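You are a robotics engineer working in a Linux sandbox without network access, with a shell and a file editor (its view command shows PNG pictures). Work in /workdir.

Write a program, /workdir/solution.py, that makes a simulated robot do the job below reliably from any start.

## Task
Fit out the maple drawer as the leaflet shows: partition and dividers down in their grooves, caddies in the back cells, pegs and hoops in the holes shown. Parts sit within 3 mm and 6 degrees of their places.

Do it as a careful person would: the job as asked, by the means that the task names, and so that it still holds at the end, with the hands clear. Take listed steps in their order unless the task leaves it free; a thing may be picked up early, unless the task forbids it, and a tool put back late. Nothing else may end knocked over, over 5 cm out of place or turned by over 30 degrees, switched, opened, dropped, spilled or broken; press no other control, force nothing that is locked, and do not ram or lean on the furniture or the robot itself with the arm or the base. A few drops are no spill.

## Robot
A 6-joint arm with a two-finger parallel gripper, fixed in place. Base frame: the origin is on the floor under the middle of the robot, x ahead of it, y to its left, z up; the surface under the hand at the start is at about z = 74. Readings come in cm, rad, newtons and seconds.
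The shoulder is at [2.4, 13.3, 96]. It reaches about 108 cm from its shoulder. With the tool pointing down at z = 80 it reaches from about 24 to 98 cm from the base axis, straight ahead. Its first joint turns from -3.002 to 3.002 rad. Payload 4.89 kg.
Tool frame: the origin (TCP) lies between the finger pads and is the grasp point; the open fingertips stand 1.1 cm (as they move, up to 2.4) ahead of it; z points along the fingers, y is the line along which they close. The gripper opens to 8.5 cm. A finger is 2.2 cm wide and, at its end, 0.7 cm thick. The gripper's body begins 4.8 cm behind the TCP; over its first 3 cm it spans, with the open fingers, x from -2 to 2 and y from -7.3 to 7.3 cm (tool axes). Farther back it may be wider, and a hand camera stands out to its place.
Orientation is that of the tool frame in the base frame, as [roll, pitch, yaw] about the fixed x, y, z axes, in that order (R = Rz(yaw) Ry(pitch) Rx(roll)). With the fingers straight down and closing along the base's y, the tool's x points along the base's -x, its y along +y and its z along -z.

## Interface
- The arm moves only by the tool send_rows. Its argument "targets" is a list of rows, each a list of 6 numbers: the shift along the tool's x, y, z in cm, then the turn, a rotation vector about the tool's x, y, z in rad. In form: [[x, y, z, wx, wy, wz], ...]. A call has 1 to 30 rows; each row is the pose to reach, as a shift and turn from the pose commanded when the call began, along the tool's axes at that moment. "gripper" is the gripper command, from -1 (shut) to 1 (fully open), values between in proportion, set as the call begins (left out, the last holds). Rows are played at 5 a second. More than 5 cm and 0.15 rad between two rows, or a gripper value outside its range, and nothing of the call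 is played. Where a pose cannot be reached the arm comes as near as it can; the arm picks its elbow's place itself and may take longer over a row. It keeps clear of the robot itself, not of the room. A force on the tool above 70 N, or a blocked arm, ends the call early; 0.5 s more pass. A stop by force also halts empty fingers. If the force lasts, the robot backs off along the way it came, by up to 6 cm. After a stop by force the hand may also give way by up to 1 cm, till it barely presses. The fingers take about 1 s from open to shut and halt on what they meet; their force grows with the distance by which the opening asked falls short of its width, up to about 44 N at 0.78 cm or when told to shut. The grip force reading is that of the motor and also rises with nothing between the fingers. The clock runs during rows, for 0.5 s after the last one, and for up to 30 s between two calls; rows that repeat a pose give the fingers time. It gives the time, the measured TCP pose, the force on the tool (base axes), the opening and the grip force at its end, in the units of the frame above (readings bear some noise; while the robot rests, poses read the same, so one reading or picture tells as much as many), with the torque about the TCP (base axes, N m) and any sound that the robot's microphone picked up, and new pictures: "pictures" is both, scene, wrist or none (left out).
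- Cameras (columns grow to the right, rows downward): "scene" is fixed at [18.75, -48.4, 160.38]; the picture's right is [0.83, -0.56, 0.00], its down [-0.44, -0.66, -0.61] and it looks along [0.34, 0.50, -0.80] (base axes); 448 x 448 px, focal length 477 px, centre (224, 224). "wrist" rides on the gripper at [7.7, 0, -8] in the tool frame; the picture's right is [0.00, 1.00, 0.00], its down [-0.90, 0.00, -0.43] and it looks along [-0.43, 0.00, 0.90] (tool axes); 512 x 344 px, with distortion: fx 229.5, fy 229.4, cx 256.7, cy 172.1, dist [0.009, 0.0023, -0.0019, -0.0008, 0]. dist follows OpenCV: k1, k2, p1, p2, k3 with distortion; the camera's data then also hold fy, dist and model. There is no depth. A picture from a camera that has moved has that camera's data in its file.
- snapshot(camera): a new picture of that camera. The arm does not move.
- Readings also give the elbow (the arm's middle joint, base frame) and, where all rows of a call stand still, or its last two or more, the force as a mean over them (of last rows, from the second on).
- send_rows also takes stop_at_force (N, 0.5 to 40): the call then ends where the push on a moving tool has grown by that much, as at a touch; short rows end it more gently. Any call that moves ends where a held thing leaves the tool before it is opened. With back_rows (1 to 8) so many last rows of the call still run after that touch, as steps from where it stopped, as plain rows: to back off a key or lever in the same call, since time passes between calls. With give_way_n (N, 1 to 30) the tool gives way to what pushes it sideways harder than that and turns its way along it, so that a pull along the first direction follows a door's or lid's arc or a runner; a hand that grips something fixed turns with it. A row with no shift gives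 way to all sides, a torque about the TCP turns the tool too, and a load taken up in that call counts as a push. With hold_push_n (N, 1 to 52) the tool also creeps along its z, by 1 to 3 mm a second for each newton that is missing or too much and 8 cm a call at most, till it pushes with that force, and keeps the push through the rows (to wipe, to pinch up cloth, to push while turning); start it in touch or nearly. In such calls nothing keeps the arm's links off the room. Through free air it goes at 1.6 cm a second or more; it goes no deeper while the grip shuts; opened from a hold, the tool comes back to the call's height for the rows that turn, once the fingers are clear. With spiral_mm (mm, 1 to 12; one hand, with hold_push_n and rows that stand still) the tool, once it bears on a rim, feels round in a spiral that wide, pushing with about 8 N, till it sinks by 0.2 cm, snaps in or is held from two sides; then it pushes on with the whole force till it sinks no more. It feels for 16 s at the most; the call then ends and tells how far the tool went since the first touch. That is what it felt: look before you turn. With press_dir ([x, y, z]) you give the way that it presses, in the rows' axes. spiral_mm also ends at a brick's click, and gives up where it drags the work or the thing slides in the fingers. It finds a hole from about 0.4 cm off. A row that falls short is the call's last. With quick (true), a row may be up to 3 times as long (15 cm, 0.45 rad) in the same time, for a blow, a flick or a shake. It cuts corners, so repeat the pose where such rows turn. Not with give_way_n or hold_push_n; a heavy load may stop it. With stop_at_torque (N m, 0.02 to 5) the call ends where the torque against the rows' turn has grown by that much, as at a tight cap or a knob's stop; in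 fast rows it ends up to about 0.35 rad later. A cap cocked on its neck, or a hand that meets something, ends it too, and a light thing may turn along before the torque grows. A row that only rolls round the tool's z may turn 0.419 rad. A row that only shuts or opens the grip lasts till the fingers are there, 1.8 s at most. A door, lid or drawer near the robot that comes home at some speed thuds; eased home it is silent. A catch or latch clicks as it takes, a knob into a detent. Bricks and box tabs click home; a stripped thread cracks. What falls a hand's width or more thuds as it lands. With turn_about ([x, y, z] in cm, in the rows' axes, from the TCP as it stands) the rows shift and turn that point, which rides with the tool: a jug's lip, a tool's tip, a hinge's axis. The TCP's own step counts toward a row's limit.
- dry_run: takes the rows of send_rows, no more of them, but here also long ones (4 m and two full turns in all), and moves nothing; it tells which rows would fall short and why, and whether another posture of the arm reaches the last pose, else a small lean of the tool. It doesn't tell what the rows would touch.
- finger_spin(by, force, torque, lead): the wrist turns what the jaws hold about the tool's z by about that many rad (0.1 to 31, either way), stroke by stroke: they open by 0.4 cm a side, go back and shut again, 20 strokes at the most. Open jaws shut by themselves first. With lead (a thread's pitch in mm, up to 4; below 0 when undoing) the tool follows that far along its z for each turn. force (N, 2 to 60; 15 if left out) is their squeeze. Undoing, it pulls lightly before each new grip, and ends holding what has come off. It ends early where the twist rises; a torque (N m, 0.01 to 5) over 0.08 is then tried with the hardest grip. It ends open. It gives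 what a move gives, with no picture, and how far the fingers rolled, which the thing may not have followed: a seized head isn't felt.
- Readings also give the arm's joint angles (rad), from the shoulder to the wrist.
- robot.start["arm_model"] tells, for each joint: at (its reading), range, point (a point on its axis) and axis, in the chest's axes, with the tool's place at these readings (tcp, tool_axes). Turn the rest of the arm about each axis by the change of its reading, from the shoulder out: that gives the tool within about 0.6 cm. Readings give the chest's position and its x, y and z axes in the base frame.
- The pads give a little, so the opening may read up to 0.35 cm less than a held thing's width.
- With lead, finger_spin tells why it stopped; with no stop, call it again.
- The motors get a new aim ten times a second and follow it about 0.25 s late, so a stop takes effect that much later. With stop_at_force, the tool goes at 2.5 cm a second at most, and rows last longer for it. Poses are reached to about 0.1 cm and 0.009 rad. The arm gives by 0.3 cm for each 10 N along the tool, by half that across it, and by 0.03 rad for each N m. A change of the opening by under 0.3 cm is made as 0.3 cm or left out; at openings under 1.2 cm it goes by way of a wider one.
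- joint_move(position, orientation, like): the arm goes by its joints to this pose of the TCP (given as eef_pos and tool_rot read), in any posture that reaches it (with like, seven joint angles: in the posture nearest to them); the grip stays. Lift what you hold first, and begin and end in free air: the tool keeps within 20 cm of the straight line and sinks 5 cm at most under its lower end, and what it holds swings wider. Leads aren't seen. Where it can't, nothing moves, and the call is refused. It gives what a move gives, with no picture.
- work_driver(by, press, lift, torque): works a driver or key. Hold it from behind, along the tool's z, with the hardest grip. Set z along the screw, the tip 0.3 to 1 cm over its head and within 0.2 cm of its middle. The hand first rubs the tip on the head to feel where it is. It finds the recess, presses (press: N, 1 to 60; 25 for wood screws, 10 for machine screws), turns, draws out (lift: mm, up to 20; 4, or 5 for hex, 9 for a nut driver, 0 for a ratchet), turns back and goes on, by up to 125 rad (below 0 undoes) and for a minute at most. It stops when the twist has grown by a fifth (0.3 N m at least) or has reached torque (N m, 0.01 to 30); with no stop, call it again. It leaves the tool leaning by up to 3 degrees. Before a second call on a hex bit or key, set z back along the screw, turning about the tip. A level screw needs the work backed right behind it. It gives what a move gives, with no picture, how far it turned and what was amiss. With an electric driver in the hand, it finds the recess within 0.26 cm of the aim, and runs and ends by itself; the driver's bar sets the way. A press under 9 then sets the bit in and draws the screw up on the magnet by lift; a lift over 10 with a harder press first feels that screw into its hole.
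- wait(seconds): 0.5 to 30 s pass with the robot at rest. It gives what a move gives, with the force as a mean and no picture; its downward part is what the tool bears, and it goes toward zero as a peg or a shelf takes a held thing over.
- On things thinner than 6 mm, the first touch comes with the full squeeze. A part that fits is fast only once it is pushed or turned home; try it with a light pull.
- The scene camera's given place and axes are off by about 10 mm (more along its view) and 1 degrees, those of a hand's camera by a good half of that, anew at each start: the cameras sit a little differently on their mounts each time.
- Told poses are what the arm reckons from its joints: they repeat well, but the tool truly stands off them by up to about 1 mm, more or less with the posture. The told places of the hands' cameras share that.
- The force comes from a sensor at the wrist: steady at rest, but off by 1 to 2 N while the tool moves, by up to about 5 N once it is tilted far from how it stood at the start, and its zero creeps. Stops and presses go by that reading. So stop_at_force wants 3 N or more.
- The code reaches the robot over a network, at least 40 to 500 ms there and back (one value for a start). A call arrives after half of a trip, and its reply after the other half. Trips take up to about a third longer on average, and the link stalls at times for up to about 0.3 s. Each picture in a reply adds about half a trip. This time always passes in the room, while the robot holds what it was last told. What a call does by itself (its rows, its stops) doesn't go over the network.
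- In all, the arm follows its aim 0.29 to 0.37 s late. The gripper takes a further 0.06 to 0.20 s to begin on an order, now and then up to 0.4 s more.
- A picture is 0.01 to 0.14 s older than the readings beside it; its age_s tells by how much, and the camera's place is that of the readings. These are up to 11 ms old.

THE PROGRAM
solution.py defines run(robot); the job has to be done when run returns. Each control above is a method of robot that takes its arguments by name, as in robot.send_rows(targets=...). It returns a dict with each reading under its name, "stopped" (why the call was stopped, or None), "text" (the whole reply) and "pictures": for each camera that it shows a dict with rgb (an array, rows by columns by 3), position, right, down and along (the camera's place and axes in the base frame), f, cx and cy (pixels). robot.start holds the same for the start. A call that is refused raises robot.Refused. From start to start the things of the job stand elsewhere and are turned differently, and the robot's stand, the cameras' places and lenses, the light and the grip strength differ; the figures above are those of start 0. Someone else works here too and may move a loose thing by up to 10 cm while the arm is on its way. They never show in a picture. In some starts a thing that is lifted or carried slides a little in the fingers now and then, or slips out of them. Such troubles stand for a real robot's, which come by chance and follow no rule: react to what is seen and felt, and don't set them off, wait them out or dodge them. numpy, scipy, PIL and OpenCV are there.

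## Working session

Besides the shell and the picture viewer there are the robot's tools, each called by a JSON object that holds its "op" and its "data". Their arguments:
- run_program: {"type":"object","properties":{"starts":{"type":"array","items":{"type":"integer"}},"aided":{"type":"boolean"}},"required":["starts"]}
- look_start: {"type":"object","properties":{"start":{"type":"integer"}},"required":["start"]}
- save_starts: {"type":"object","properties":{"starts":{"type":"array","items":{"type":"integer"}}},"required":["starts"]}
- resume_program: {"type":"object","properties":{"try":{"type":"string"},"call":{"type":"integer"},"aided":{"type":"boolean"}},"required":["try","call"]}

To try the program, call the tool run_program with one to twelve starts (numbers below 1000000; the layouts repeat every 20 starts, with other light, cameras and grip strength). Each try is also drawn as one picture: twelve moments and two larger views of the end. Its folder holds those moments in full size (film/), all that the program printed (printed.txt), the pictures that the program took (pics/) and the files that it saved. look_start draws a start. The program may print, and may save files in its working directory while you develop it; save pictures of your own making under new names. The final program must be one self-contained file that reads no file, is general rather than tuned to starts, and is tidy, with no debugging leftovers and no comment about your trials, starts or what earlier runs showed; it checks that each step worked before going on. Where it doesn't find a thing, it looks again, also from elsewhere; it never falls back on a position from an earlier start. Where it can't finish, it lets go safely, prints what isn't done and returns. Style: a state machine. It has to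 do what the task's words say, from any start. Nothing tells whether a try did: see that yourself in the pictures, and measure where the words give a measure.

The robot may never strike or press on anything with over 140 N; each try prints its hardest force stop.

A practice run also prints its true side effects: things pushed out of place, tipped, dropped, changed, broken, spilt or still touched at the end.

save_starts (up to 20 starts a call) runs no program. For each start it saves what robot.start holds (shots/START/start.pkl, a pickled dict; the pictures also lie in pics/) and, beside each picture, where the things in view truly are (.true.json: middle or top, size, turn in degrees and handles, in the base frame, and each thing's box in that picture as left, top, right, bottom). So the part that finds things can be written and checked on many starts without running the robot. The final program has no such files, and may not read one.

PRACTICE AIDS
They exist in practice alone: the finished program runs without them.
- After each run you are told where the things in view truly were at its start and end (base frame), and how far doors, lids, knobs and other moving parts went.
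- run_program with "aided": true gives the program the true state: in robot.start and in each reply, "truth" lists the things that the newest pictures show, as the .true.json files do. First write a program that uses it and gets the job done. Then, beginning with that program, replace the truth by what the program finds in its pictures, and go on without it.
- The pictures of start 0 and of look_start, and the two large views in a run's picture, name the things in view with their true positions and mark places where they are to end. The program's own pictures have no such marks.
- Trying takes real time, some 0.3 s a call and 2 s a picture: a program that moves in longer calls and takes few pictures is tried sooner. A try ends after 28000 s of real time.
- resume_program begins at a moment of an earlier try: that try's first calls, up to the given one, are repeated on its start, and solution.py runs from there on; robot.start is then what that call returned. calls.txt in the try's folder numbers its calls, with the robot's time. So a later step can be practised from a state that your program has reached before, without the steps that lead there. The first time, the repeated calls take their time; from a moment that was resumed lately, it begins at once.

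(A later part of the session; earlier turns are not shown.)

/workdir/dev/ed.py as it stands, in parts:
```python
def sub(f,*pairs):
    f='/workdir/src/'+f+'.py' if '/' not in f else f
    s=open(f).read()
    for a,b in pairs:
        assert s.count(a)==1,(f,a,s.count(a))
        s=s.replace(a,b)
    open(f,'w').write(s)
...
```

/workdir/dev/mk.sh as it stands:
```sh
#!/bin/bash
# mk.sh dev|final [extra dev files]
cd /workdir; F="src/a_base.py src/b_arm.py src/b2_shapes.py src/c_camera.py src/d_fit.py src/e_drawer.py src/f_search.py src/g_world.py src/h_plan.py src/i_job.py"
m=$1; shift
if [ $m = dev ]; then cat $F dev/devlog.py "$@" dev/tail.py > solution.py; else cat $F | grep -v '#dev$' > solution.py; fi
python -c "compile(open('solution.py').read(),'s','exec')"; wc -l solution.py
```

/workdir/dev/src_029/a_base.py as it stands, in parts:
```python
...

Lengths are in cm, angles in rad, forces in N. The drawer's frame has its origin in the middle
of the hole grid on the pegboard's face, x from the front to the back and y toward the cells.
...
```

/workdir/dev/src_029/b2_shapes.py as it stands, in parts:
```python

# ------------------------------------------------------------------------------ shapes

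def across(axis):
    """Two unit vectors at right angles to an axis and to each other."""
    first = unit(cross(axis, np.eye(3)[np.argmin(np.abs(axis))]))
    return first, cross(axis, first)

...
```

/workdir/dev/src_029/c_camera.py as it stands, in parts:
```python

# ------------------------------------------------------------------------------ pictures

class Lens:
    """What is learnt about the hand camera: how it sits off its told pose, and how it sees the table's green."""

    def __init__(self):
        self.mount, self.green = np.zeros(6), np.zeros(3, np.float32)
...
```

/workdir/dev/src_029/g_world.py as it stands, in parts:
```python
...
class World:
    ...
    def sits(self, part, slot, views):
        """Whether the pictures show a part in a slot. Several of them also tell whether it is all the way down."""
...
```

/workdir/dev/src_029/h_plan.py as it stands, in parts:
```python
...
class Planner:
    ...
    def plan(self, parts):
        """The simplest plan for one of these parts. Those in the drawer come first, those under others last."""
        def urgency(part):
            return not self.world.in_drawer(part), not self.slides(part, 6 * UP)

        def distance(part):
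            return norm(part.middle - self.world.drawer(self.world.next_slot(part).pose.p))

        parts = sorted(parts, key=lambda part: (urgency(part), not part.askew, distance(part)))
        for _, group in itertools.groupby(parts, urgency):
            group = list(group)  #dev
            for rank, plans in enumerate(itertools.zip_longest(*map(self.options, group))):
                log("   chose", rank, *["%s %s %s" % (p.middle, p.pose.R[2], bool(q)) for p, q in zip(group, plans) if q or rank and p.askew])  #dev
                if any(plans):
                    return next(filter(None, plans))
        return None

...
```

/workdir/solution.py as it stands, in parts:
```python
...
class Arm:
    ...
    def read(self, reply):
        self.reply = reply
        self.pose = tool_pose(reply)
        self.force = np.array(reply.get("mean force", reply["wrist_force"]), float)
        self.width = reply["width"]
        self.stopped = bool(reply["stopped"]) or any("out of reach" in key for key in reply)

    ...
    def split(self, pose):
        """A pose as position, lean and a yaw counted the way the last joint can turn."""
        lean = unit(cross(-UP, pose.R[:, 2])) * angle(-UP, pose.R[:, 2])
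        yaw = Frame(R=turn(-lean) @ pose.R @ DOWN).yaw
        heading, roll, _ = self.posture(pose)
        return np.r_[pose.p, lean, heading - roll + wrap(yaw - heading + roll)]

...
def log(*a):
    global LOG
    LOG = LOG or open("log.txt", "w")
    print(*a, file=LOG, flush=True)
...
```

```bash
cd /workdir; dev/mk.sh final; python - <<'E'
import re,ast,collections
s=open('solution.py').read(); L=s.split('\n')
for i,l in enumerate(L):
    if l.startswith('# ---'):
        b=0
        while L[i-1-b]=='': b+=1
        a=0
        while L[i+1+a]=='': a+=1
        print(i+1,b,a,l[-25:],'|',L[i+1+a][:30])
t=ast.parse(s)
names=collections.Counter(n.id for n in ast.walk(t) if isinstance(n,ast.Name) and isinstance(n.ctx,ast.Load))
names+=collections.Counter(n.attr for n in ast.walk(t) if isinstance(n,ast.Attribute) and isinstance(n.ctx,ast.Load))
defs=[n.name for n in ast.walk(t) if isinstance(n,(ast.FunctionDef,ast.ClassDef))]+[n.id for n in ast.walk(t) if isinstance(n,ast.Name) and isinstance(n.ctx,ast.Store)]+[n.attr for n in ast.walk(t) if isinstance(n,ast.Attribute) and isinstance(n.ctx,ast.Store)]
print('unused',sorted({d for d in defs if not names[d]}))
import builtins
args={a.arg for n in ast.walk(t) if isinstance(n,ast.arguments) for a in n.args+n.kwonlyargs+[x for x in (n.vararg,n.kwarg) if x]}
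imps={(a.asname or a.name) for n in ast.walk(t) if isinstance(n,(ast.Import,ast.ImportFrom)) for a in n.names}
print('undefined',{n.id for n in ast.walk(t) if isinstance(n,ast.Name)}-set(defs)-args-imps-set(dir(builtins)))
print('unused imports',[i for i in imps if not names[i]])
E
grep -n "open(\|truth\|log(\|#dev\|print(\|sleep\|\.wait" solution.py; grep -n "^ *#" solution.py | grep -v "# ---"; python -m pycodestyle --max-line-length=120 solution.py 2>&1 | head
```

```text
2172 solution.py
18 1 1 ---------------- geometry | DOWN = np.diag([-1.0, 1.0, -1.
113 2 1 ----------------- the arm | JAW_WIDTHS = [0.0, 0.84, 1.71,
235 1 1 ------------------ shapes | def across(axis):
452 1 1 ---------------- pictures | class Lens:
646 3 1 ------ finding the drawer | TABLE_Z, PEGBOARD_Z = 74.0, 76
728 2 1 ---------- finding things | TABLE_COLOUR = (0, 0, 0), (0.0
944 2 1 he parts and their places | Grip = collections.namedtuple(
1093 2 1 hat is known of the table | SEEN = 0.48
1412 2 1 ---------------- planning | HOVER, WIDEST = 6.5, 8.5
1729 2 1 ----------------- the job | # Camera places, points to loo
unused ['_', '__add__', '__call__', '__init__', '__matmul__', 'rank']
undefined set()
unused imports []
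531:        red, green, blue = cv2.split(np.log(cv2.GaussianBlur(self.rgb.astype(np.float32), (0, 0), 1.0) + 6))
2156:        print("All parts sit in their places.")
2168:        print(f"Stopped: {trouble}. Not in place:", ", ".join(f"{count} x {name}" for name, count in left.items()))
417:# Each part's frame has its origin in the middle of its top or handle, z up.
1066:# The leaflet's steps in their order, in the drawer's frame.
1073:# Flat tops of the drawer's walls.
1096:# The least edge support and colour share for a thing to be worth another look, and to count as found.
1097:# The second pair is for fallen things, whose faces may be lit differently.
1102:# Ways a part can slip in the fingers: how much less likely that is than a slide downward, its spread along the
1103:# tool's x and z and about its y, and the shifts, slides and swings to start from.
1731:# Camera places, points to look at and yaws of the hand that cover the table within the arm's reach.
1761:    # Helpers of the states.
1883:    # The states.
python3.13: No module named pycodestyle
```

```bash
cd /workdir/dev; python - <<'E'
exec(open('ed.py').read())
sub('h_plan',("            for rank, plans in enumerate(itertools.zip_longest(*map(self.options, group))):\n","            for plans in itertools.zip_longest(*map(self.options, group)):\n"),
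 ('log("   chose", rank, *["%s %s %s" % (p.middle, p.pose.R[2], bool(q)) for p, q in zip(group, plans) if q or rank and p.askew])','log("   chose", *["%s %s %s" % (p.middle, p.pose.R[2], bool(q)) for p, q in zip(group, plans) if q or p.askew])'))
sub('a_base',('''Lengths are in cm, angles in rad''','''The hand camera finds each thing by fitting its known shape to the edges in the pictures. A state machine (Job)
takes the parts in the leaflet's order, lowers each into its place by feel, and checks in a picture that it sits.

Lengths are in cm, angles in rad'''))
sub('b2_shapes',("\n# ------------------------------------------------------------------------------ shapes\n\n","\n\n# ------------------------------------------------------------------------------ shapes\n\n\n"))
sub('c_camera',("\n# ------------------------------------------------------------------------------ pictures\n\n","\n\n# ------------------------------------------------------------------------------ pictures\n\n\n"))
s=open('../src/d_fit.py').read(); open('../src/d_fit.py','w').write(s.rstrip('\n')+'\n')
E
cd ..; dev/mk.sh final; python - <<'E'
L=open('/workdir/solution.py').read().split('\n')
for i,l in enumerate(L):
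    if l.startswith('# ---'):
        b=0
        while L[i-1-b]=='': b+=1
        a=0
        while L[i+1+a]=='': a+=1
        print(i+1,b,a,l[-25:],'|',L[i+1+a][:30])
print(max(map(len,L)))
E
diff <(cd dev/src_029; cat a_base.py b_arm.py b2_shapes.py c_camera.py d_fit.py e_drawer.py f_search.py g_world.py h_plan.py i_job.py | grep -v '#dev$') solution.py; python -c "import solution"; rm -rf __pycache__; rm -rf dev/src_030; cp -r src dev/src_030; cp solution.py dev/final_030.py; md5sum solution.py
```

```text
2178 solution.py
21 1 1 ---------------- geometry | DOWN = np.diag([-1.0, 1.0, -1.
116 2 1 ----------------- the arm | JAW_WIDTHS = [0.0, 0.84, 1.71,
239 2 2 ------------------ shapes | def across(axis):
458 2 2 ---------------- pictures | class Lens:
652 2 1 ------ finding the drawer | TABLE_Z, PEGBOARD_Z = 74.0, 76
734 2 1 ---------- finding things | TABLE_COLOUR = (0, 0, 0), (0.0
950 2 1 he parts and their places | Grip = collections.namedtuple(
1099 2 1 hat is known of the table | SEEN = 0.48
1418 2 1 ---------------- planning | HOVER, WIDEST = 6.5, 8.5
1735 2 1 ----------------- the job | # Camera places, points to loo
120
2a3,5
> The hand camera finds each thing by fitting its known shape to the edges in the pictures. A state machine (Job)
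> takes the parts in the leaflet's order, lowers each into its place by feel, and checks in a picture that it sits.
> 
234a238
> 
236a241
> 
451a457
> 
453a460
> 
645d651
< 
1688c1694
<             for rank, plans in enumerate(itertools.zip_longest(*map(self.options, group))):
---
>             for plans in itertools.zip_longest(*map(self.options, group)):
469996bb4db1bf1076baad912765622e  solution.py
```

{"op": "run_program", "data": {"starts": [221,222,223,224,225,226,227,228,229,230,231,232]}}

```text
start 221: the program ran to its end; ended at 604 s after 344 calls; force stops 0; side effects: none; picture: runs/030_start221/film.png
truly, at the start (base frame, cm): maple drawer box middle [51.6, 15.0, 78.3], turned -90.0 degrees; grooved partition middle [52.5, 41.1, 77.8], turned 0.0 degrees; long divider middle [52.5, 45.3, 77.6], turned 0.0 degrees; cross divider middle [52.5, 53.7, 77.6], turned 0.0 degrees; long divider middle [52.5, 49.5, 77.6], turned 0.0 degrees; cross divider middle [52.5, 57.9, 77.6], turned 0.0 degrees; plate peg middle [73.1, -14.5, 77.7], turned -115.0 degrees; plate peg middle [74.1, 2.4, 77.7], turned 128.0 degrees; plate peg middle [74.2, -5.2, 77.7], turned 55.0 degrees; plate peg middle [72.8, -10.2, 77.7], turned -120.0 degrees; lid hoop middle [56.0, -19.0, 79.1], turned -90.0 degrees; lid hoop middle [61.0, -19.0, 79.1], turned -90.0 degrees; lid hoop middle [66.0, -19.0, 79.1], turned -90.0 degrees; lift-out caddy middle [56.3, -36.3, 77.7], turned -122.0 degrees; lift-out caddy middle [40.9, -16.7, 77.7], turned -99.0 degrees; lift-out caddy middle [37.7, -28.9, 77.7], turned 9.0 degrees
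truly, at the end (base frame, cm): maple drawer box middle [51.6, 15.0, 78.3], turned -90.0 degrees; grooved partition middle [53.4, 14.6, 78.2], turned 0.0 degrees; long divider middle [53.4, 21.5, 78.0], turned 0.0 degrees; cross divider middle [57.8, 24.7, 78.0], turned 90.0 degrees; long divider middle [53.4, 27.9, 78.0], turned 0.0 degrees; cross divider middle [49.0, 24.6, 78.0], turned 90.0 degrees; plate peg middle [43.5, 2.8, 79.0], turned -99.0 degrees; plate peg middle [51.5, 11.4, 79.0], turned 164.0 degrees; plate peg middle [51.5, 2.8, 79.0], turned 45.0 degrees; plate peg middle [43.5, 11.4, 79.0], turned -173.0 degrees; lid hoop middle [55.5, 5.0, 79.8], turned -90.0 degrees; lid hoop middle [59.5, 4.9, 79.8], turned -90.0 degrees; lid hoop middle [63.5, 5.0, 79.8], turned -90.0 degrees; lift-out caddy middle [62.2, 31.1, 78.9], turned -90.0 degrees; lift-out caddy middle [62.1, 18.0, 78.9], turned -90.0 degrees; lift-out caddy middle [62.1, 24.6, 78.9], turned 90.0 degrees
All parts sit in their places.

start 222: the program ran to its end; ended at 540 s after 247 calls; force stops 0; side effects: none; picture: runs/030_start222/film.png
truly, at the start (base frame, cm): maple drawer box middle [60.3, 9.6, 78.3], turned -90.0 degrees; grooved partition middle [62.5, 36.1, 77.8], turned 0.0 degrees; long divider middle [62.5, 40.3, 77.6], turned 0.0 degrees; cross divider middle [62.5, 48.7, 77.6], turned 0.0 degrees; long divider middle [62.5, 44.5, 77.6], turned 0.0 degrees; cross divider middle [62.5, 52.9, 77.6], turned 0.0 degrees; plate peg middle [42.7, -15.8, 77.7], turned 75.0 degrees; plate peg middle [46.9, -29.3, 77.7], turned -120.0 degrees; plate peg middle [76.2, -39.3, 77.7], turned -167.0 degrees; plate peg middle [87.6, -21.6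, 77.7], turned -166.0 degrees; lid hoop middle [66.0, -24.0, 79.1], turned -90.0 degrees; lid hoop middle [71.0, -24.0, 79.1], turned -90.0 degrees; lid hoop middle [76.0, -24.0, 79.1], turned -90.0 degrees; lift-out caddy middle [51.1, -18.1, 77.7], turned 68.0 degrees; lift-out caddy middle [65.8, -42.2, 77.7], turned -3.0 degrees; lift-out caddy middle [51.1, -40.8, 77.7], turned -3.0 degrees
truly, at the end (base frame, cm): maple drawer box middle [60.3, 9.6, 78.3], turned -90.0 degrees; grooved partition middle [62.3, 9.2, 78.2], turned 0.0 degrees; long divider middle [62.3, 16.0, 78.0], turned 0.0 degrees; cross divider middle [62.5, 48.7, 77.6], turned 0.0 degrees; long divider middle [62.4, 31.0, 76.8], turned 2.0 degrees; cross divider middle [62.5, 52.9, 77.6], turned 0.0 degrees; plate peg middle [42.7, -15.8, 77.7], turned 75.0 degrees; plate peg middle [76.2, -39.3, 77.7], turned -167.0 degrees; lid hoop middle [66.0, -24.0, 79.1], turned -90.0 degrees; lid hoop middle [71.0, -24.0, 79.1], turned -90.0 degrees; lid hoop middle [76.0, -24.0, 79.1], turned -90.0 degrees; lift-out caddy middle [51.1, -18.1, 77.7], turned 68.0 degrees; lift-out caddy middle [65.8, -42.2, 77.7], turned -3.0 degrees; lift-out caddy middle [51.1, -40.8, 77.7], turned -3.0 degrees; leaflet middle [92.4, 13.2, 87.3], turned -84.0 degrees
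Stopped: could not find a long divider that can be taken. Not in place: 1 x long divider, 2 x cross divider, 3 x caddy, 3 x hoop, 4 x peg

start 223: the program ran to its end; ended at 685 s after 397 calls; force stops 0; side effects: none; picture: runs/030_start223/film.png
truly, at the start (base frame, cm): maple drawer box middle [54.6, 9.4, 78.3], turned -90.0 degrees; grooved partition middle [57.5, 36.1, 77.8], turned 0.0 degrees; long divider middle [57.5, 40.3, 77.6], turned 0.0 degrees; cross divider middle [57.5, 48.7, 77.6], turned 0.0 degrees; long divider middle [57.5, 44.5, 77.6], turned 0.0 degrees; cross divider middle [57.5, 52.9, 77.6], turned 0.0 degrees; plate peg middle [78.1, -9.4, 77.7], turned 46.0 degrees; plate peg middle [50.9, -36.0, 77.7], turned 10.0 degrees; plate peg middle [40.2, -35.4, 77.7], turned 47.0 degrees; plate peg middle [74.4, -4.7, 77.7], turned -41.0 degrees; lid hoop middle [61.0, -24.0, 79.1], turned -90.0 degrees; lid hoop middle [66.0, -24.0, 79.1], turned -90.0 degrees; lid hoop middle [71.0, -24.0, 79.1], turned -90.0 degrees; lift-out caddy middle [47.5, -17.3, 77.7], turned -82.0 degrees; lift-out caddy middle [44.9, -26.8, 77.7], turned -168.0 degrees; lift-out caddy middle [68.6, -39.6, 77.7], turned -142.0 degrees
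truly, at the end (base frame, cm): maple drawer box middle [54.6, 9.4, 78.3], turned -90.0 degrees; grooved partition middle [56.5, 9.0, 78.2], turned 0.0 degrees; long divider middle [56.5, 15.8, 78.0], turned 0.0 degrees; cross divider middle [60.9, 19.0, 78.0], turned 90.0 degrees; long divider middle [56.4, 22.2, 78.0], turned 0.0 degrees; cross divider middle [52.0, 19.0, 78.0], turned 90.0 degrees; plate peg middle [54.6, -2.8, 79.0], turned 31.0 degrees; plate peg middle [46.6, -2.9, 79.0], turned 46.0 degrees; plate peg middle [46.6, 5.7, 79.0], turned 77.0 degrees; plate peg middle [54.6, 5.8, 79.0], turned 28.0 degrees; lid hoop middle [62.6, -0.6, 79.8], turned -89.0 degrees; lid hoop middle [66.6, -0.6, 79.8], turned -89.0 degrees; lid hoop middle [58.6, -0.6, 79.8], turned -89.0 degrees; lift-out caddy middle [65.1, 12.5, 78.9], turned -90.0 degrees; lift-out caddy middle [65.1, 19.0, 78.9], turned -89.0 degrees; lift-out caddy middle [65.1, 25.5, 78.9], turned -90.0 degrees
All parts sit in their places.

start 224: the program ran to its end; ended at 833 s after 417 calls; force stops 0; side effects: none; picture: runs/030_start224/film.png
truly, at the start (base frame, cm): maple drawer box middle [71.6, 5.0, 78.3], turned -90.0 degrees; grooved partition middle [72.5, 31.1, 77.8], turned 0.0 degrees; long divider middle [72.5, 35.3, 77.6], turned 0.0 degrees; cross divider middle [72.5, 43.7, 77.6], turned 0.0 degrees; long divider middle [72.5, 39.5, 77.6], turned 0.0 degrees; cross divider middle [72.5, 47.9, 77.6], turned 0.0 degrees; plate peg middle [99.4, -26.5, 77.7], turned 162.0 degrees; plate peg middle [64.0, -46.9, 77.7], turned 26.0 degrees; plate peg middle [56.8, -32.5, 77.7], turned -89.0 degrees; plate peg middle [67.2, -19.5, 77.7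], turned 139.0 degrees; lid hoop middle [76.0, -29.0, 79.1], turned -90.0 degrees; lid hoop middle [81.0, -29.0, 79.1], turned -90.0 degrees; lid hoop middle [86.0, -29.0, 79.1], turned -90.0 degrees; lift-out caddy middle [58.5, -24.2, 77.7], turned 103.0 degrees; lift-out caddy middle [83.0, -47.2, 77.7], turned -110.0 degrees; lift-out caddy middle [60.9, -39.5, 77.7], turned 52.0 degrees
truly, at the end (base frame, cm): maple drawer box middle [71.6, 5.0, 78.3], turned -90.0 degrees; grooved partition middle [73.5, 4.6, 78.2], turned 0.0 degrees; long divider middle [73.5, 11.5, 78.0], turned 0.0 degrees; cross divider middle [77.9, 14.7, 78.0], turned 90.0 degrees; long divider middle [73.5, 17.9, 78.0], turned 0.0 degrees; cross divider middle [69.1, 14.6, 78.0], turned 90.0 degrees; plate peg middle [63.5, 1.4, 79.0], turned 140.0 degrees; plate peg middle [63.5, -7.2, 79.0], turned 52.0 degrees; plate peg middle [71.5, -7.2, 79.0], turned -12.0 degrees; plate peg middle [71.5, 1.5, 79.0], turned 97.0 degrees; lid hoop middle [75.5, -5.0, 79.8], turned -90.0 degrees; lid hoop middle [79.5, -5.0, 79.8], turned -90.0 degrees; lid hoop middle [83.5, -5.0, 79.8], turned -90.0 degrees; lift-out caddy middle [82.3, 8.3, 78.9], turned 90.0 degrees; lift-out caddy middle [82.2, 21.3, 78.9], turned -90.0 degrees; lift-out caddy middle [82.2, 14.8, 78.9], turned 90.0 degrees
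All parts sit in their places.

start 225: the program ran to its end; ended at 627 s after 362 calls; force stops 0; side effects: none; picture: runs/030_start225/film.png
truly, at the start (base frame, cm): maple drawer box middle [65.6, 20.3, 78.3], turned -92.0 degrees; grooved partition middle [67.5, 46.1, 77.8], turned 0.0 degrees; long divider middle [67.5, 50.3, 77.6], turned 0.0 degrees; cross divider middle [67.5, 58.7, 77.6], turned 0.0 degrees; long divider middle [67.5, 54.5, 77.6], turned 0.0 degrees; cross divider middle [67.5, 62.9, 77.6], turned 0.0 degrees; plate peg middle [49.2, -13.6, 77.7], turned 124.0 degrees; plate peg middle [86.4, -16.0, 77.7], turned 6.0 degrees; plate peg middle [71.2, -28.6, 77.7], turned 96.0 degrees; plate peg middle [72.5, -35.3, 77.7], turned -17.0 degrees; lid hoop middle [71.0, -14.0, 79.1], turned -90.0 degrees; lid hoop middle [76.0, -14.0, 79.1], turned -90.0 degrees; lid hoop middle [81.0, -14.0, 79.1], turned -90.0 degrees; lift-out caddy middle [53.0, -6.4, 77.7], turned -96.0 degrees; lift-out caddy middle [57.0, -18.3, 77.7], turned -101.0 degrees; lift-out caddy middle [53.3, -35.1, 77.7], turned 23.0 degrees
truly, at the end (base frame, cm): maple drawer box middle [65.6, 20.3, 78.3], turned -92.0 degrees; grooved partition middle [67.5, 19.9, 78.2], turned -2.0 degrees; long divider middle [67.7, 26.8, 78.0], turned -2.0 degrees; cross divider middle [72.1, 29.8, 78.0], turned 88.0 degrees; long divider middle [67.9, 33.2, 78.0], turned -2.0 degrees; cross divider middle [63.4, 30.1, 78.0], turned 88.0 degrees; plate peg middle [65.3, 16.7, 79.0], turned -155.0 degrees; plate peg middle [65.1, 8.2, 79.0], turned -4.0 degrees; plate peg middle [57.4, 17.0, 79.0], turned 110.0 degrees; plate peg middle [57.0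, 8.4, 79.0], turned 11.0 degrees; lid hoop middle [73.1, 10.0, 79.8], turned -92.0 degrees; lid hoop middle [77.1, 9.9, 79.8], turned -92.0 degrees; lid hoop middle [69.1, 10.2, 79.8], turned -92.0 degrees; lift-out caddy middle [76.1, 23.1, 78.9], turned -92.0 degrees; lift-out caddy middle [76.4, 29.7, 78.9], turned -92.0 degrees; lift-out caddy middle [76.6, 36.1, 78.9], turned 88.0 degrees
All parts sit in their places.

start 226: the program ran to its end; ended at 1089 s after 525 calls; force stops 0; side effects: none; picture: runs/030_start226/film.png
truly, at the start (base frame, cm): maple drawer box middle [59.4, 9.5, 78.3], turned -90.0 degrees; grooved partition middle [57.5, 36.1, 77.8], turned 0.0 degrees; long divider middle [57.5, 40.3, 77.6], turned 0.0 degrees; cross divider middle [57.5, 48.7, 77.6], turned 0.0 degrees; long divider middle [57.5, 44.5, 77.6], turned 0.0 degrees; cross divider middle [57.5, 52.9, 77.6], turned 0.0 degrees; plate peg middle [78.8, -14.7, 77.7], turned -10.0 degrees; plate peg middle [38.1, -23.6, 77.7], turned -32.0 degrees; plate peg middle [39.8, -38.7, 77.7], turned -52.0 degrees; plate peg middle [83.1, -16.1, 77.7], turned 91.0 degrees; lid hoop middle [61.0, -24.0, 79.1], turned -90.0 degrees; lid hoop middle [66.0, -24.0, 79.1], turned -90.0 degrees; lid hoop middle [71.0, -24.0, 79.1], turned -90.0 degrees; lift-out caddy middle [45.0, -17.2, 77.7], turned -79.0 degrees; lift-out caddy middle [46.7, -26.7, 77.7], turned -74.0 degrees; lift-out caddy middle [47.1, -38.6, 77.7], turned 158.0 degrees
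truly, at the end (base frame, cm): maple drawer box middle [59.4, 9.5, 78.3], turned -90.0 degrees; grooved partition middle [61.3, 9.0, 78.2], turned 0.0 degrees; long divider middle [61.4, 15.9, 78.0], turned 0.0 degrees; cross divider middle [65.8, 19.1, 78.0], turned 90.0 degrees; long divider middle [61.4, 22.3, 78.0], turned 0.0 degrees; cross divider middle [57.0, 19.1, 78.0], turned 89.0 degrees; plate peg middle [59.3, 5.9, 79.0], turned -80.0 degrees; plate peg middle [59.2, -2.8, 79.0], turned 85.0 degrees; plate peg middle [51.3, 6.0, 79.0], turned 24.0 degrees; plate peg middle [51.2, -2.6, 79.0], turned -102.0 degrees; lid hoop middle [63.2, -0.6, 79.8], turned -91.0 degrees; lid hoop middle [67.2, -0.7, 79.8], turned -91.0 degrees; lid hoop middle [71.2, -0.7, 79.8], turned -91.0 degrees; lift-out caddy middle [70.0, 12.5, 78.9], turned -91.0 degrees; lift-out caddy middle [70.1, 19.0, 78.9], turned -91.0 degrees; lift-out caddy middle [70.1, 25.5, 78.9], turned 89.0 degrees
All parts sit in their places.

start 227: the program ran to its end; ended at 648 s after 339 calls; force stops 0; side effects: none; picture: runs/030_start227/film.png
truly, at the start (base frame, cm): maple drawer box middle [61.6, 10.0, 78.3], turned -90.0 degrees; grooved partition middle [62.5, 36.1, 77.8], turned 0.0 degrees; long divider middle [62.5, 40.3, 77.6], turned 0.0 degrees; cross divider middle [62.5, 48.7, 77.6], turned 0.0 degrees; long divider middle [62.5, 44.5, 77.6], turned 0.0 degrees; cross divider middle [62.5, 52.9, 77.6], turned 0.0 degrees; plate peg middle [71.6, -35.2, 77.7], turned -167.0 degrees; plate peg middle [88.3, -21.3, 77.7], turned -12.0 degrees; plate peg middle [82.2, -5.8, 77.7], turned -56.0 degrees; plate peg middle [81.7, -10.7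, 77.7], turned 127.0 degrees; lid hoop middle [66.0, -24.0, 79.1], turned -90.0 degrees; lid hoop middle [71.0, -24.0, 79.1], turned -90.0 degrees; lid hoop middle [76.0, -24.0, 79.1], turned -90.0 degrees; lift-out caddy middle [49.6, -18.3, 77.7], turned -34.0 degrees; lift-out caddy middle [65.2, -43.2, 77.7], turned -88.0 degrees; lift-out caddy middle [47.4, -34.5, 77.7], turned 80.0 degrees
truly, at the end (base frame, cm): maple drawer box middle [61.6, 10.0, 78.3], turned -90.0 degrees; grooved partition middle [63.5, 9.6, 78.2], turned 0.0 degrees; long divider middle [63.5, 16.5, 78.0], turned 0.0 degrees; cross divider middle [67.9, 19.7, 78.0], turned 90.0 degrees; long divider middle [63.5, 22.9, 78.0], turned 0.0 degrees; cross divider middle [59.1, 19.7, 78.0], turned 90.0 degrees; plate peg middle [53.5, -2.2, 79.0], turned -150.0 degrees; plate peg middle [53.5, 6.5, 79.0], turned 2.0 degrees; plate peg middle [61.5, 6.4, 79.0], turned -116.0 degrees; plate peg middle [61.5, -2.2, 79.0], turned 162.0 degrees; lid hoop middle [69.5, 0.0, 79.8], turned -90.0 degrees; lid hoop middle [73.5, 0.0, 79.8], turned -90.0 degrees; lid hoop middle [65.5, 0.0, 79.8], turned -90.0 degrees; lift-out caddy middle [72.3, 13.2, 78.9], turned -90.0 degrees; lift-out caddy middle [72.2, 26.2, 78.9], turned -90.0 degrees; lift-out caddy middle [72.2, 19.7, 78.9], turned 90.0 degrees
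All parts sit in their places.

start 228: the program ran to its end; ended at 2004 s after 722 calls; force stops 0; side effects: none; picture: runs/030_start228/film.png
truly, at the start (base frame, cm): maple drawer box middle [72.3, 5.0, 78.3], turned 90.0 degrees; grooved partition middle [72.5, 31.1, 77.8], turned 0.0 degrees; long divider middle [72.5, 35.3, 77.6], turned 0.0 degrees; cross divider middle [72.5, 43.7, 77.6], turned 0.0 degrees; long divider middle [72.5, 39.5, 77.6], turned 0.0 degrees; cross divider middle [72.5, 47.9, 77.6], turned 0.0 degrees; plate peg middle [79.2, -43.1, 77.7], turned -72.0 degrees; plate peg middle [92.2, -41.9, 77.7], turned -155.0 degrees; plate peg middle [97.2, -13.5, 77.7], turned -136.0 degrees; plate peg middle [67.8, -45.1, 77.7], turned 171.0 degrees; lid hoop middle [76.0, -29.0, 79.1], turned -90.0 degrees; lid hoop middle [81.0, -29.0, 79.1], turned -90.0 degrees; lid hoop middle [86.0, -29.0, 79.1], turned -90.0 degrees; lift-out caddy middle [59.2, -20.9, 77.7], turned -91.0 degrees; lift-out caddy middle [61.4, -30.3, 77.7], turned 89.0 degrees; lift-out caddy middle [60.8, -38.2, 77.7], turned -92.0 degrees
truly, at the end (base frame, cm): maple drawer box middle [72.4, 5.0, 78.3], turned 90.0 degrees; grooved partition middle [70.4, 5.4, 78.2], turned -180.0 degrees; long divider middle [70.5, -1.4, 78.0], turned 0.0 degrees; cross divider middle [66.1, -4.6, 78.0], turned -90.0 degrees; long divider middle [70.5, -7.8, 78.0], turned 0.0 degrees; cross divider middle [74.9, -4.6, 78.0], turned -89.0 degrees; plate peg middle [72.4, 17.3, 79.0], turned -13.0 degrees; plate peg middle [80.4, 8.7, 79.0], turned -143.0 degrees; plate peg middle [67.7, 7.1, 77.3], turned -90.0 degrees; plate peg middle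 [80.4, 17.3, 79.0], turned -168.0 degrees; lid hoop middle [60.4, 15.0, 79.8], turned -89.0 degrees; lid hoop middle [64.4, 15.0, 79.8], turned -89.0 degrees; lid hoop middle [68.4, 15.1, 79.8], turned -89.0 degrees; lift-out caddy middle [61.9, 1.9, 78.9], turned -90.0 degrees; lift-out caddy middle [61.9, -4.6, 78.9], turned 90.0 degrees; lift-out caddy middle [62.1, -11.0, 78.9], turned -90.0 degrees
Stopped: could not find a peg that can be taken. Not in place: 1 x peg

start 229: the program ran to its end; ended at 649 s after 342 calls; force stops 0; side effects: none; picture: runs/030_start229/film.png
truly, at the start (base frame, cm): maple drawer box middle [60.6, 9.6, 78.3], turned -90.0 degrees; grooved partition middle [62.5, 36.1, 77.8], turned 0.0 degrees; long divider middle [62.5, 40.3, 77.6], turned 0.0 degrees; cross divider middle [62.5, 48.7, 77.6], turned 0.0 degrees; long divider middle [62.5, 44.5, 77.6], turned 0.0 degrees; cross divider middle [62.5, 52.9, 77.6], turned 0.0 degrees; plate peg middle [83.7, -7.1, 77.7], turned 104.0 degrees; plate peg middle [63.5, -41.3, 77.7], turned -73.0 degrees; plate peg middle [58.2, -39.3, 77.7], turned -67.0 degrees; plate peg middle [74.0, -38.4, 75.0], turned -179.0 degrees; lid hoop middle [66.0, -24.0, 79.1], turned -90.0 degrees; lid hoop middle [71.0, -24.0, 79.1], turned -90.0 degrees; lid hoop middle [76.0, -24.0, 79.1], turned -90.0 degrees; lift-out caddy middle [50.2, -16.5, 77.7], turned -90.0 degrees; lift-out caddy middle [47.9, -29.5, 77.7], turned -61.0 degrees; lift-out caddy middle [49.0, -39.0, 77.7], turned -72.0 degrees
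truly, at the end (base frame, cm): maple drawer box middle [60.6, 9.6, 78.3], turned -90.0 degrees; grooved partition middle [62.6, 9.2, 78.2], turned 0.0 degrees; long divider middle [62.6, 16.1, 78.0], turned 0.0 degrees; cross divider middle [67.0, 19.2, 78.0], turned 90.0 degrees; long divider middle [62.6, 22.5, 78.0], turned 0.0 degrees; cross divider middle [58.2, 19.3, 78.0], turned 90.0 degrees; plate peg middle [60.5, 6.0, 79.0], turned 41.0 degrees; plate peg middle [52.4, 6.0, 79.0], turned -33.0 degrees; plate peg middle [60.4, -2.6, 79.0], turned 9.0 degrees; plate peg middle [52.4, -2.5, 79.0], turned 26.0 degrees; lid hoop middle [68.4, -0.5, 79.8], turned -90.0 degrees; lid hoop middle [72.4, -0.5, 79.8], turned -90.0 degrees; lid hoop middle [64.4, -0.5, 79.8], turned -90.0 degrees; lift-out caddy middle [71.2, 12.6, 78.9], turned -91.0 degrees; lift-out caddy middle [71.2, 19.2, 78.9], turned -90.0 degrees; lift-out caddy middle [71.3, 25.7, 78.9], turned -90.0 degrees
All parts sit in their places.

start 230: the program ran to its end; ended at 1024 s after 543 calls; force stops 0; side effects: none; picture: runs/030_start230/film.png
truly, at the start (base frame, cm): maple drawer box middle [56.6, 10.0, 78.3], turned -90.0 degrees; grooved partition middle [57.5, 36.1, 77.8], turned 0.0 degrees; long divider middle [57.5, 40.3, 77.6], turned 0.0 degrees; cross divider middle [57.5, 48.7, 77.6], turned 0.0 degrees; long divider middle [57.5, 44.5, 77.6], turned 0.0 degrees; cross divider middle [57.5, 52.9, 77.6], turned 0.0 degrees; plate peg middle [47.3, -41.3, 77.7], turned -63.0 degrees; plate peg middle [78.5, -1.1, 77.7], turned -115.0 degrees; plate peg middle [80.4, -27.0, 77.7], turned -55.0 degrees; plate peg middle [78.8, -10.2,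 77.7], turned 153.0 degrees; lid hoop middle [61.0, -24.0, 79.1], turned -90.0 degrees; lid hoop middle [66.0, -24.0, 79.1], turned -90.0 degrees; lid hoop middle [71.0, -24.0, 79.1], turned -90.0 degrees; lift-out caddy middle [45.2, -16.5, 77.7], turned -90.0 degrees; lift-out caddy middle [42.9, -26.6, 77.7], turned -105.0 degrees; lift-out caddy middle [60.1, -43.9, 77.7], turned -65.0 degrees
truly, at the end (base frame, cm): maple drawer box middle [56.6, 10.0, 78.3], turned -90.0 degrees; grooved partition middle [58.6, 9.6, 78.2], turned 0.0 degrees; long divider middle [58.6, 16.5, 78.0], turned 0.0 degrees; cross divider middle [62.9, 19.7, 78.0], turned 90.0 degrees; long divider middle [58.6, 22.9, 78.0], turned 0.0 degrees; cross divider middle [54.2, 19.7, 78.0], turned 90.0 degrees; plate peg middle [56.5, -2.2, 79.0], turned -153.0 degrees; plate peg middle [56.5, 6.4, 79.0], turned -176.0 degrees; plate peg middle [48.5, 6.4, 79.0], turned -41.0 degrees; plate peg middle [48.5, -2.2, 79.0], turned -41.0 degrees; lid hoop middle [60.5, -0.1, 79.8], turned -90.0 degrees; lid hoop middle [64.5, 0.0, 79.8], turned -90.0 degrees; lid hoop middle [68.5, -0.1, 79.8], turned -90.0 degrees; lift-out caddy middle [67.1, 13.1, 78.9], turned -90.0 degrees; lift-out caddy middle [67.2, 19.6, 78.9], turned -90.0 degrees; lift-out caddy middle [67.2, 26.2, 78.9], turned -90.0 degrees
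All parts sit in their places.

start 231: the program ran to its end; ended at 571 s after 327 calls; force stops 0; side effects: none; picture: runs/030_start231/film.png
truly, at the start (base frame, cm): maple drawer box middle [60.8, 4.7, 78.3], turned -90.0 degrees; grooved partition middle [62.5, 31.1, 77.8], turned 0.0 degrees; long divider middle [62.5, 35.3, 77.6], turned 0.0 degrees; cross divider middle [62.5, 43.7, 77.6], turned 0.0 degrees; long divider middle [62.5, 39.5, 77.6], turned 0.0 degrees; cross divider middle [62.5, 47.9, 77.6], turned 0.0 degrees; plate peg middle [53.3, -48.0, 77.7], turned -179.0 degrees; plate peg middle [91.6, -27.0, 77.7], turned 52.0 degrees; plate peg middle [56.4, -43.4, 77.7], turned 103.0 degrees; plate peg middle [70.9, -44.2, 77.7], turned 106.0 degrees; lid hoop middle [66.0, -29.0, 79.1], turned -90.0 degrees; lid hoop middle [71.0, -29.0, 79.1], turned -90.0 degrees; lid hoop middle [76.0, -29.0, 79.1], turned -90.0 degrees; lift-out caddy middle [50.0, -22.1, 77.7], turned -81.0 degrees; lift-out caddy middle [48.0, -30.5, 77.7], turned 75.0 degrees; lift-out caddy middle [45.8, -40.2, 77.7], turned 147.0 degrees
truly, at the end (base frame, cm): maple drawer box middle [60.8, 4.7, 78.3], turned -90.0 degrees; grooved partition middle [62.7, 4.3, 78.2], turned 0.0 degrees; long divider middle [62.8, 11.1, 78.0], turned 0.0 degrees; cross divider middle [67.2, 14.3, 78.0], turned 90.0 degrees; long divider middle [62.9, 17.5, 78.0], turned 0.0 degrees; cross divider middle [58.4, 14.3, 78.0], turned 89.0 degrees; plate peg middle [52.6, -7.4, 79.0], turned -125.0 degrees; plate peg middle [60.7, 1.1, 79.0], turned -4.0 degrees; plate peg middle [60.6, -7.5, 79.0], turned 168.0 degrees; plate peg middle [52.7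, 1.2, 79.0], turned 130.0 degrees; lid hoop middle [68.7, -5.4, 79.8], turned -90.0 degrees; lid hoop middle [72.6, -5.4, 79.8], turned -90.0 degrees; lid hoop middle [64.7, -5.4, 79.8], turned -91.0 degrees; lift-out caddy middle [71.3, 7.7, 78.9], turned -90.0 degrees; lift-out caddy middle [71.5, 14.2, 78.9], turned 90.0 degrees; lift-out caddy middle [71.6, 20.7, 78.9], turned 89.0 degrees
All parts sit in their places.

start 232: the program ran to its end; ended at 651 s after 359 calls; force stops 0; side effects: none; picture: runs/030_start232/film.png
truly, at the start (base frame, cm): maple drawer box middle [59.6, 20.6, 78.3], turned -89.0 degrees; grooved partition middle [62.5, 46.1, 77.8], turned 0.0 degrees; long divider middle [62.5, 50.3, 77.6], turned 0.0 degrees; cross divider middle [62.5, 58.7, 77.6], turned 0.0 degrees; long divider middle [62.5, 54.5, 77.6], turned 0.0 degrees; cross divider middle [62.5, 62.9, 77.6], turned 0.0 degrees; plate peg middle [44.8, -5.5, 77.7], turned 86.0 degrees; plate peg middle [84.5, -14.3, 77.7], turned 34.0 degrees; plate peg middle [56.0, -16.0, 77.7], turned -169.0 degrees; plate peg middle [63.0, -28.7, 77.7], turned 20.0 degrees; lid hoop middle [66.0, -14.0, 79.1], turned -90.0 degrees; lid hoop middle [71.0, -14.0, 79.1], turned -90.0 degrees; lid hoop middle [76.0, -14.0, 79.1], turned -90.0 degrees; lift-out caddy middle [52.4, -7.4, 77.7], turned -86.0 degrees; lift-out caddy middle [47.2, -21.9, 77.7], turned 101.0 degrees; lift-out caddy middle [54.8, -33.4, 77.7], turned -149.0 degrees
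truly, at the end (base frame, cm): maple drawer box middle [59.6, 20.6, 78.3], turned -89.0 degrees; grooved partition middle [61.5, 20.3, 78.2], turned 1.0 degrees; long divider middle [61.3, 33.5, 78.0], turned 1.0 degrees; cross divider middle [65.7, 30.4, 78.0], turned 91.0 degrees; long divider middle [61.4, 27.1, 78.0], turned 1.0 degrees; cross divider middle [56.9, 30.2, 78.0], turned 91.0 degrees; plate peg middle [59.6, 17.1, 79.0], turned 146.0 degrees; plate peg middle [51.6, 16.9, 79.0], turned 57.0 degrees; plate peg middle [59.8, 8.4, 79.0], turned -167.0 degrees; plate peg middle [51.8, 8.3, 79.0], turned 50.0 degrees; lid hoop middle [67.7, 10.7, 79.8], turned -89.0 degrees; lid hoop middle [71.7, 10.8, 79.8], turned -89.0 degrees; lid hoop middle [63.7, 10.7, 79.8], turned -89.0 degrees; lift-out caddy middle [70.1, 24.0, 78.9], turned -89.0 degrees; lift-out caddy middle [69.9, 30.5, 78.9], turned 91.0 degrees; lift-out caddy middle [69.7, 36.9, 78.9], turned -89.0 degrees
All parts sit in their places.
```

```bash
cd /workdir; grep -c . runs/030_start222/calls.txt; sed -n '60,247p' runs/030_start222/calls.txt | cut -c1-170 | awk 'NR<=45'; ls runs/030_start222/pics | wc -l; for d in runs/030_*; do echo $d $(grep -c "left the tool" $d/calls.txt); done
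```

```text
247
60 134.5 s send_rows
61 134.6 s snapshot
62 136.2 s send_rows
63 138.2 s send_rows
64 138.3 s snapshot
65 141.7 s send_rows
66 142.9 s send_rows
67 143.0 s snapshot
68 145.2 s send_rows
69 147.4 s send_rows
70 147.5 s snapshot
71 149.6 s send_rows
72 150.8 s send_rows
73 153.1 s send_rows
74 157.5 s send_rows
75 158.8 s send_rows
76 159.0 s snapshot
77 163.4 s send_rows
78 163.5 s snapshot
79 168.0 s send_rows
80 168.1 s snapshot
81 172.5 s send_rows
82 172.6 s snapshot
83 186.1 s send_rows
84 186.3 s snapshot
85 189.9 s send_rows
86 190.0 s snapshot
87 193.7 s send_rows
88 193.8 s snapshot
89 197.4 s send_rows
90 197.5 s snapshot
91 201.2 s send_rows
92 201.3 s snapshot
93 207.8 s send_rows
94 208.0 s snapshot
95 211.6 s send_rows
96 211.7 s snapshot
97 215.6 s send_rows
98 215.7 s snapshot
99 218.6 s send_rows
100 218.7 s snapshot
101 222.3 s send_rows
102 222.4 s snapshot
103 225.6 s send_rows
104 225.7 s snapshot
222
runs/030_start221 0
runs/030_start222 0
runs/030_start223 0
runs/030_start224 0
runs/030_start225 0
runs/030_start226 0
runs/030_start227 0
runs/030_start228 0
runs/030_start229 0
runs/030_start230 0
runs/030_start231 0
runs/030_start232 0
```

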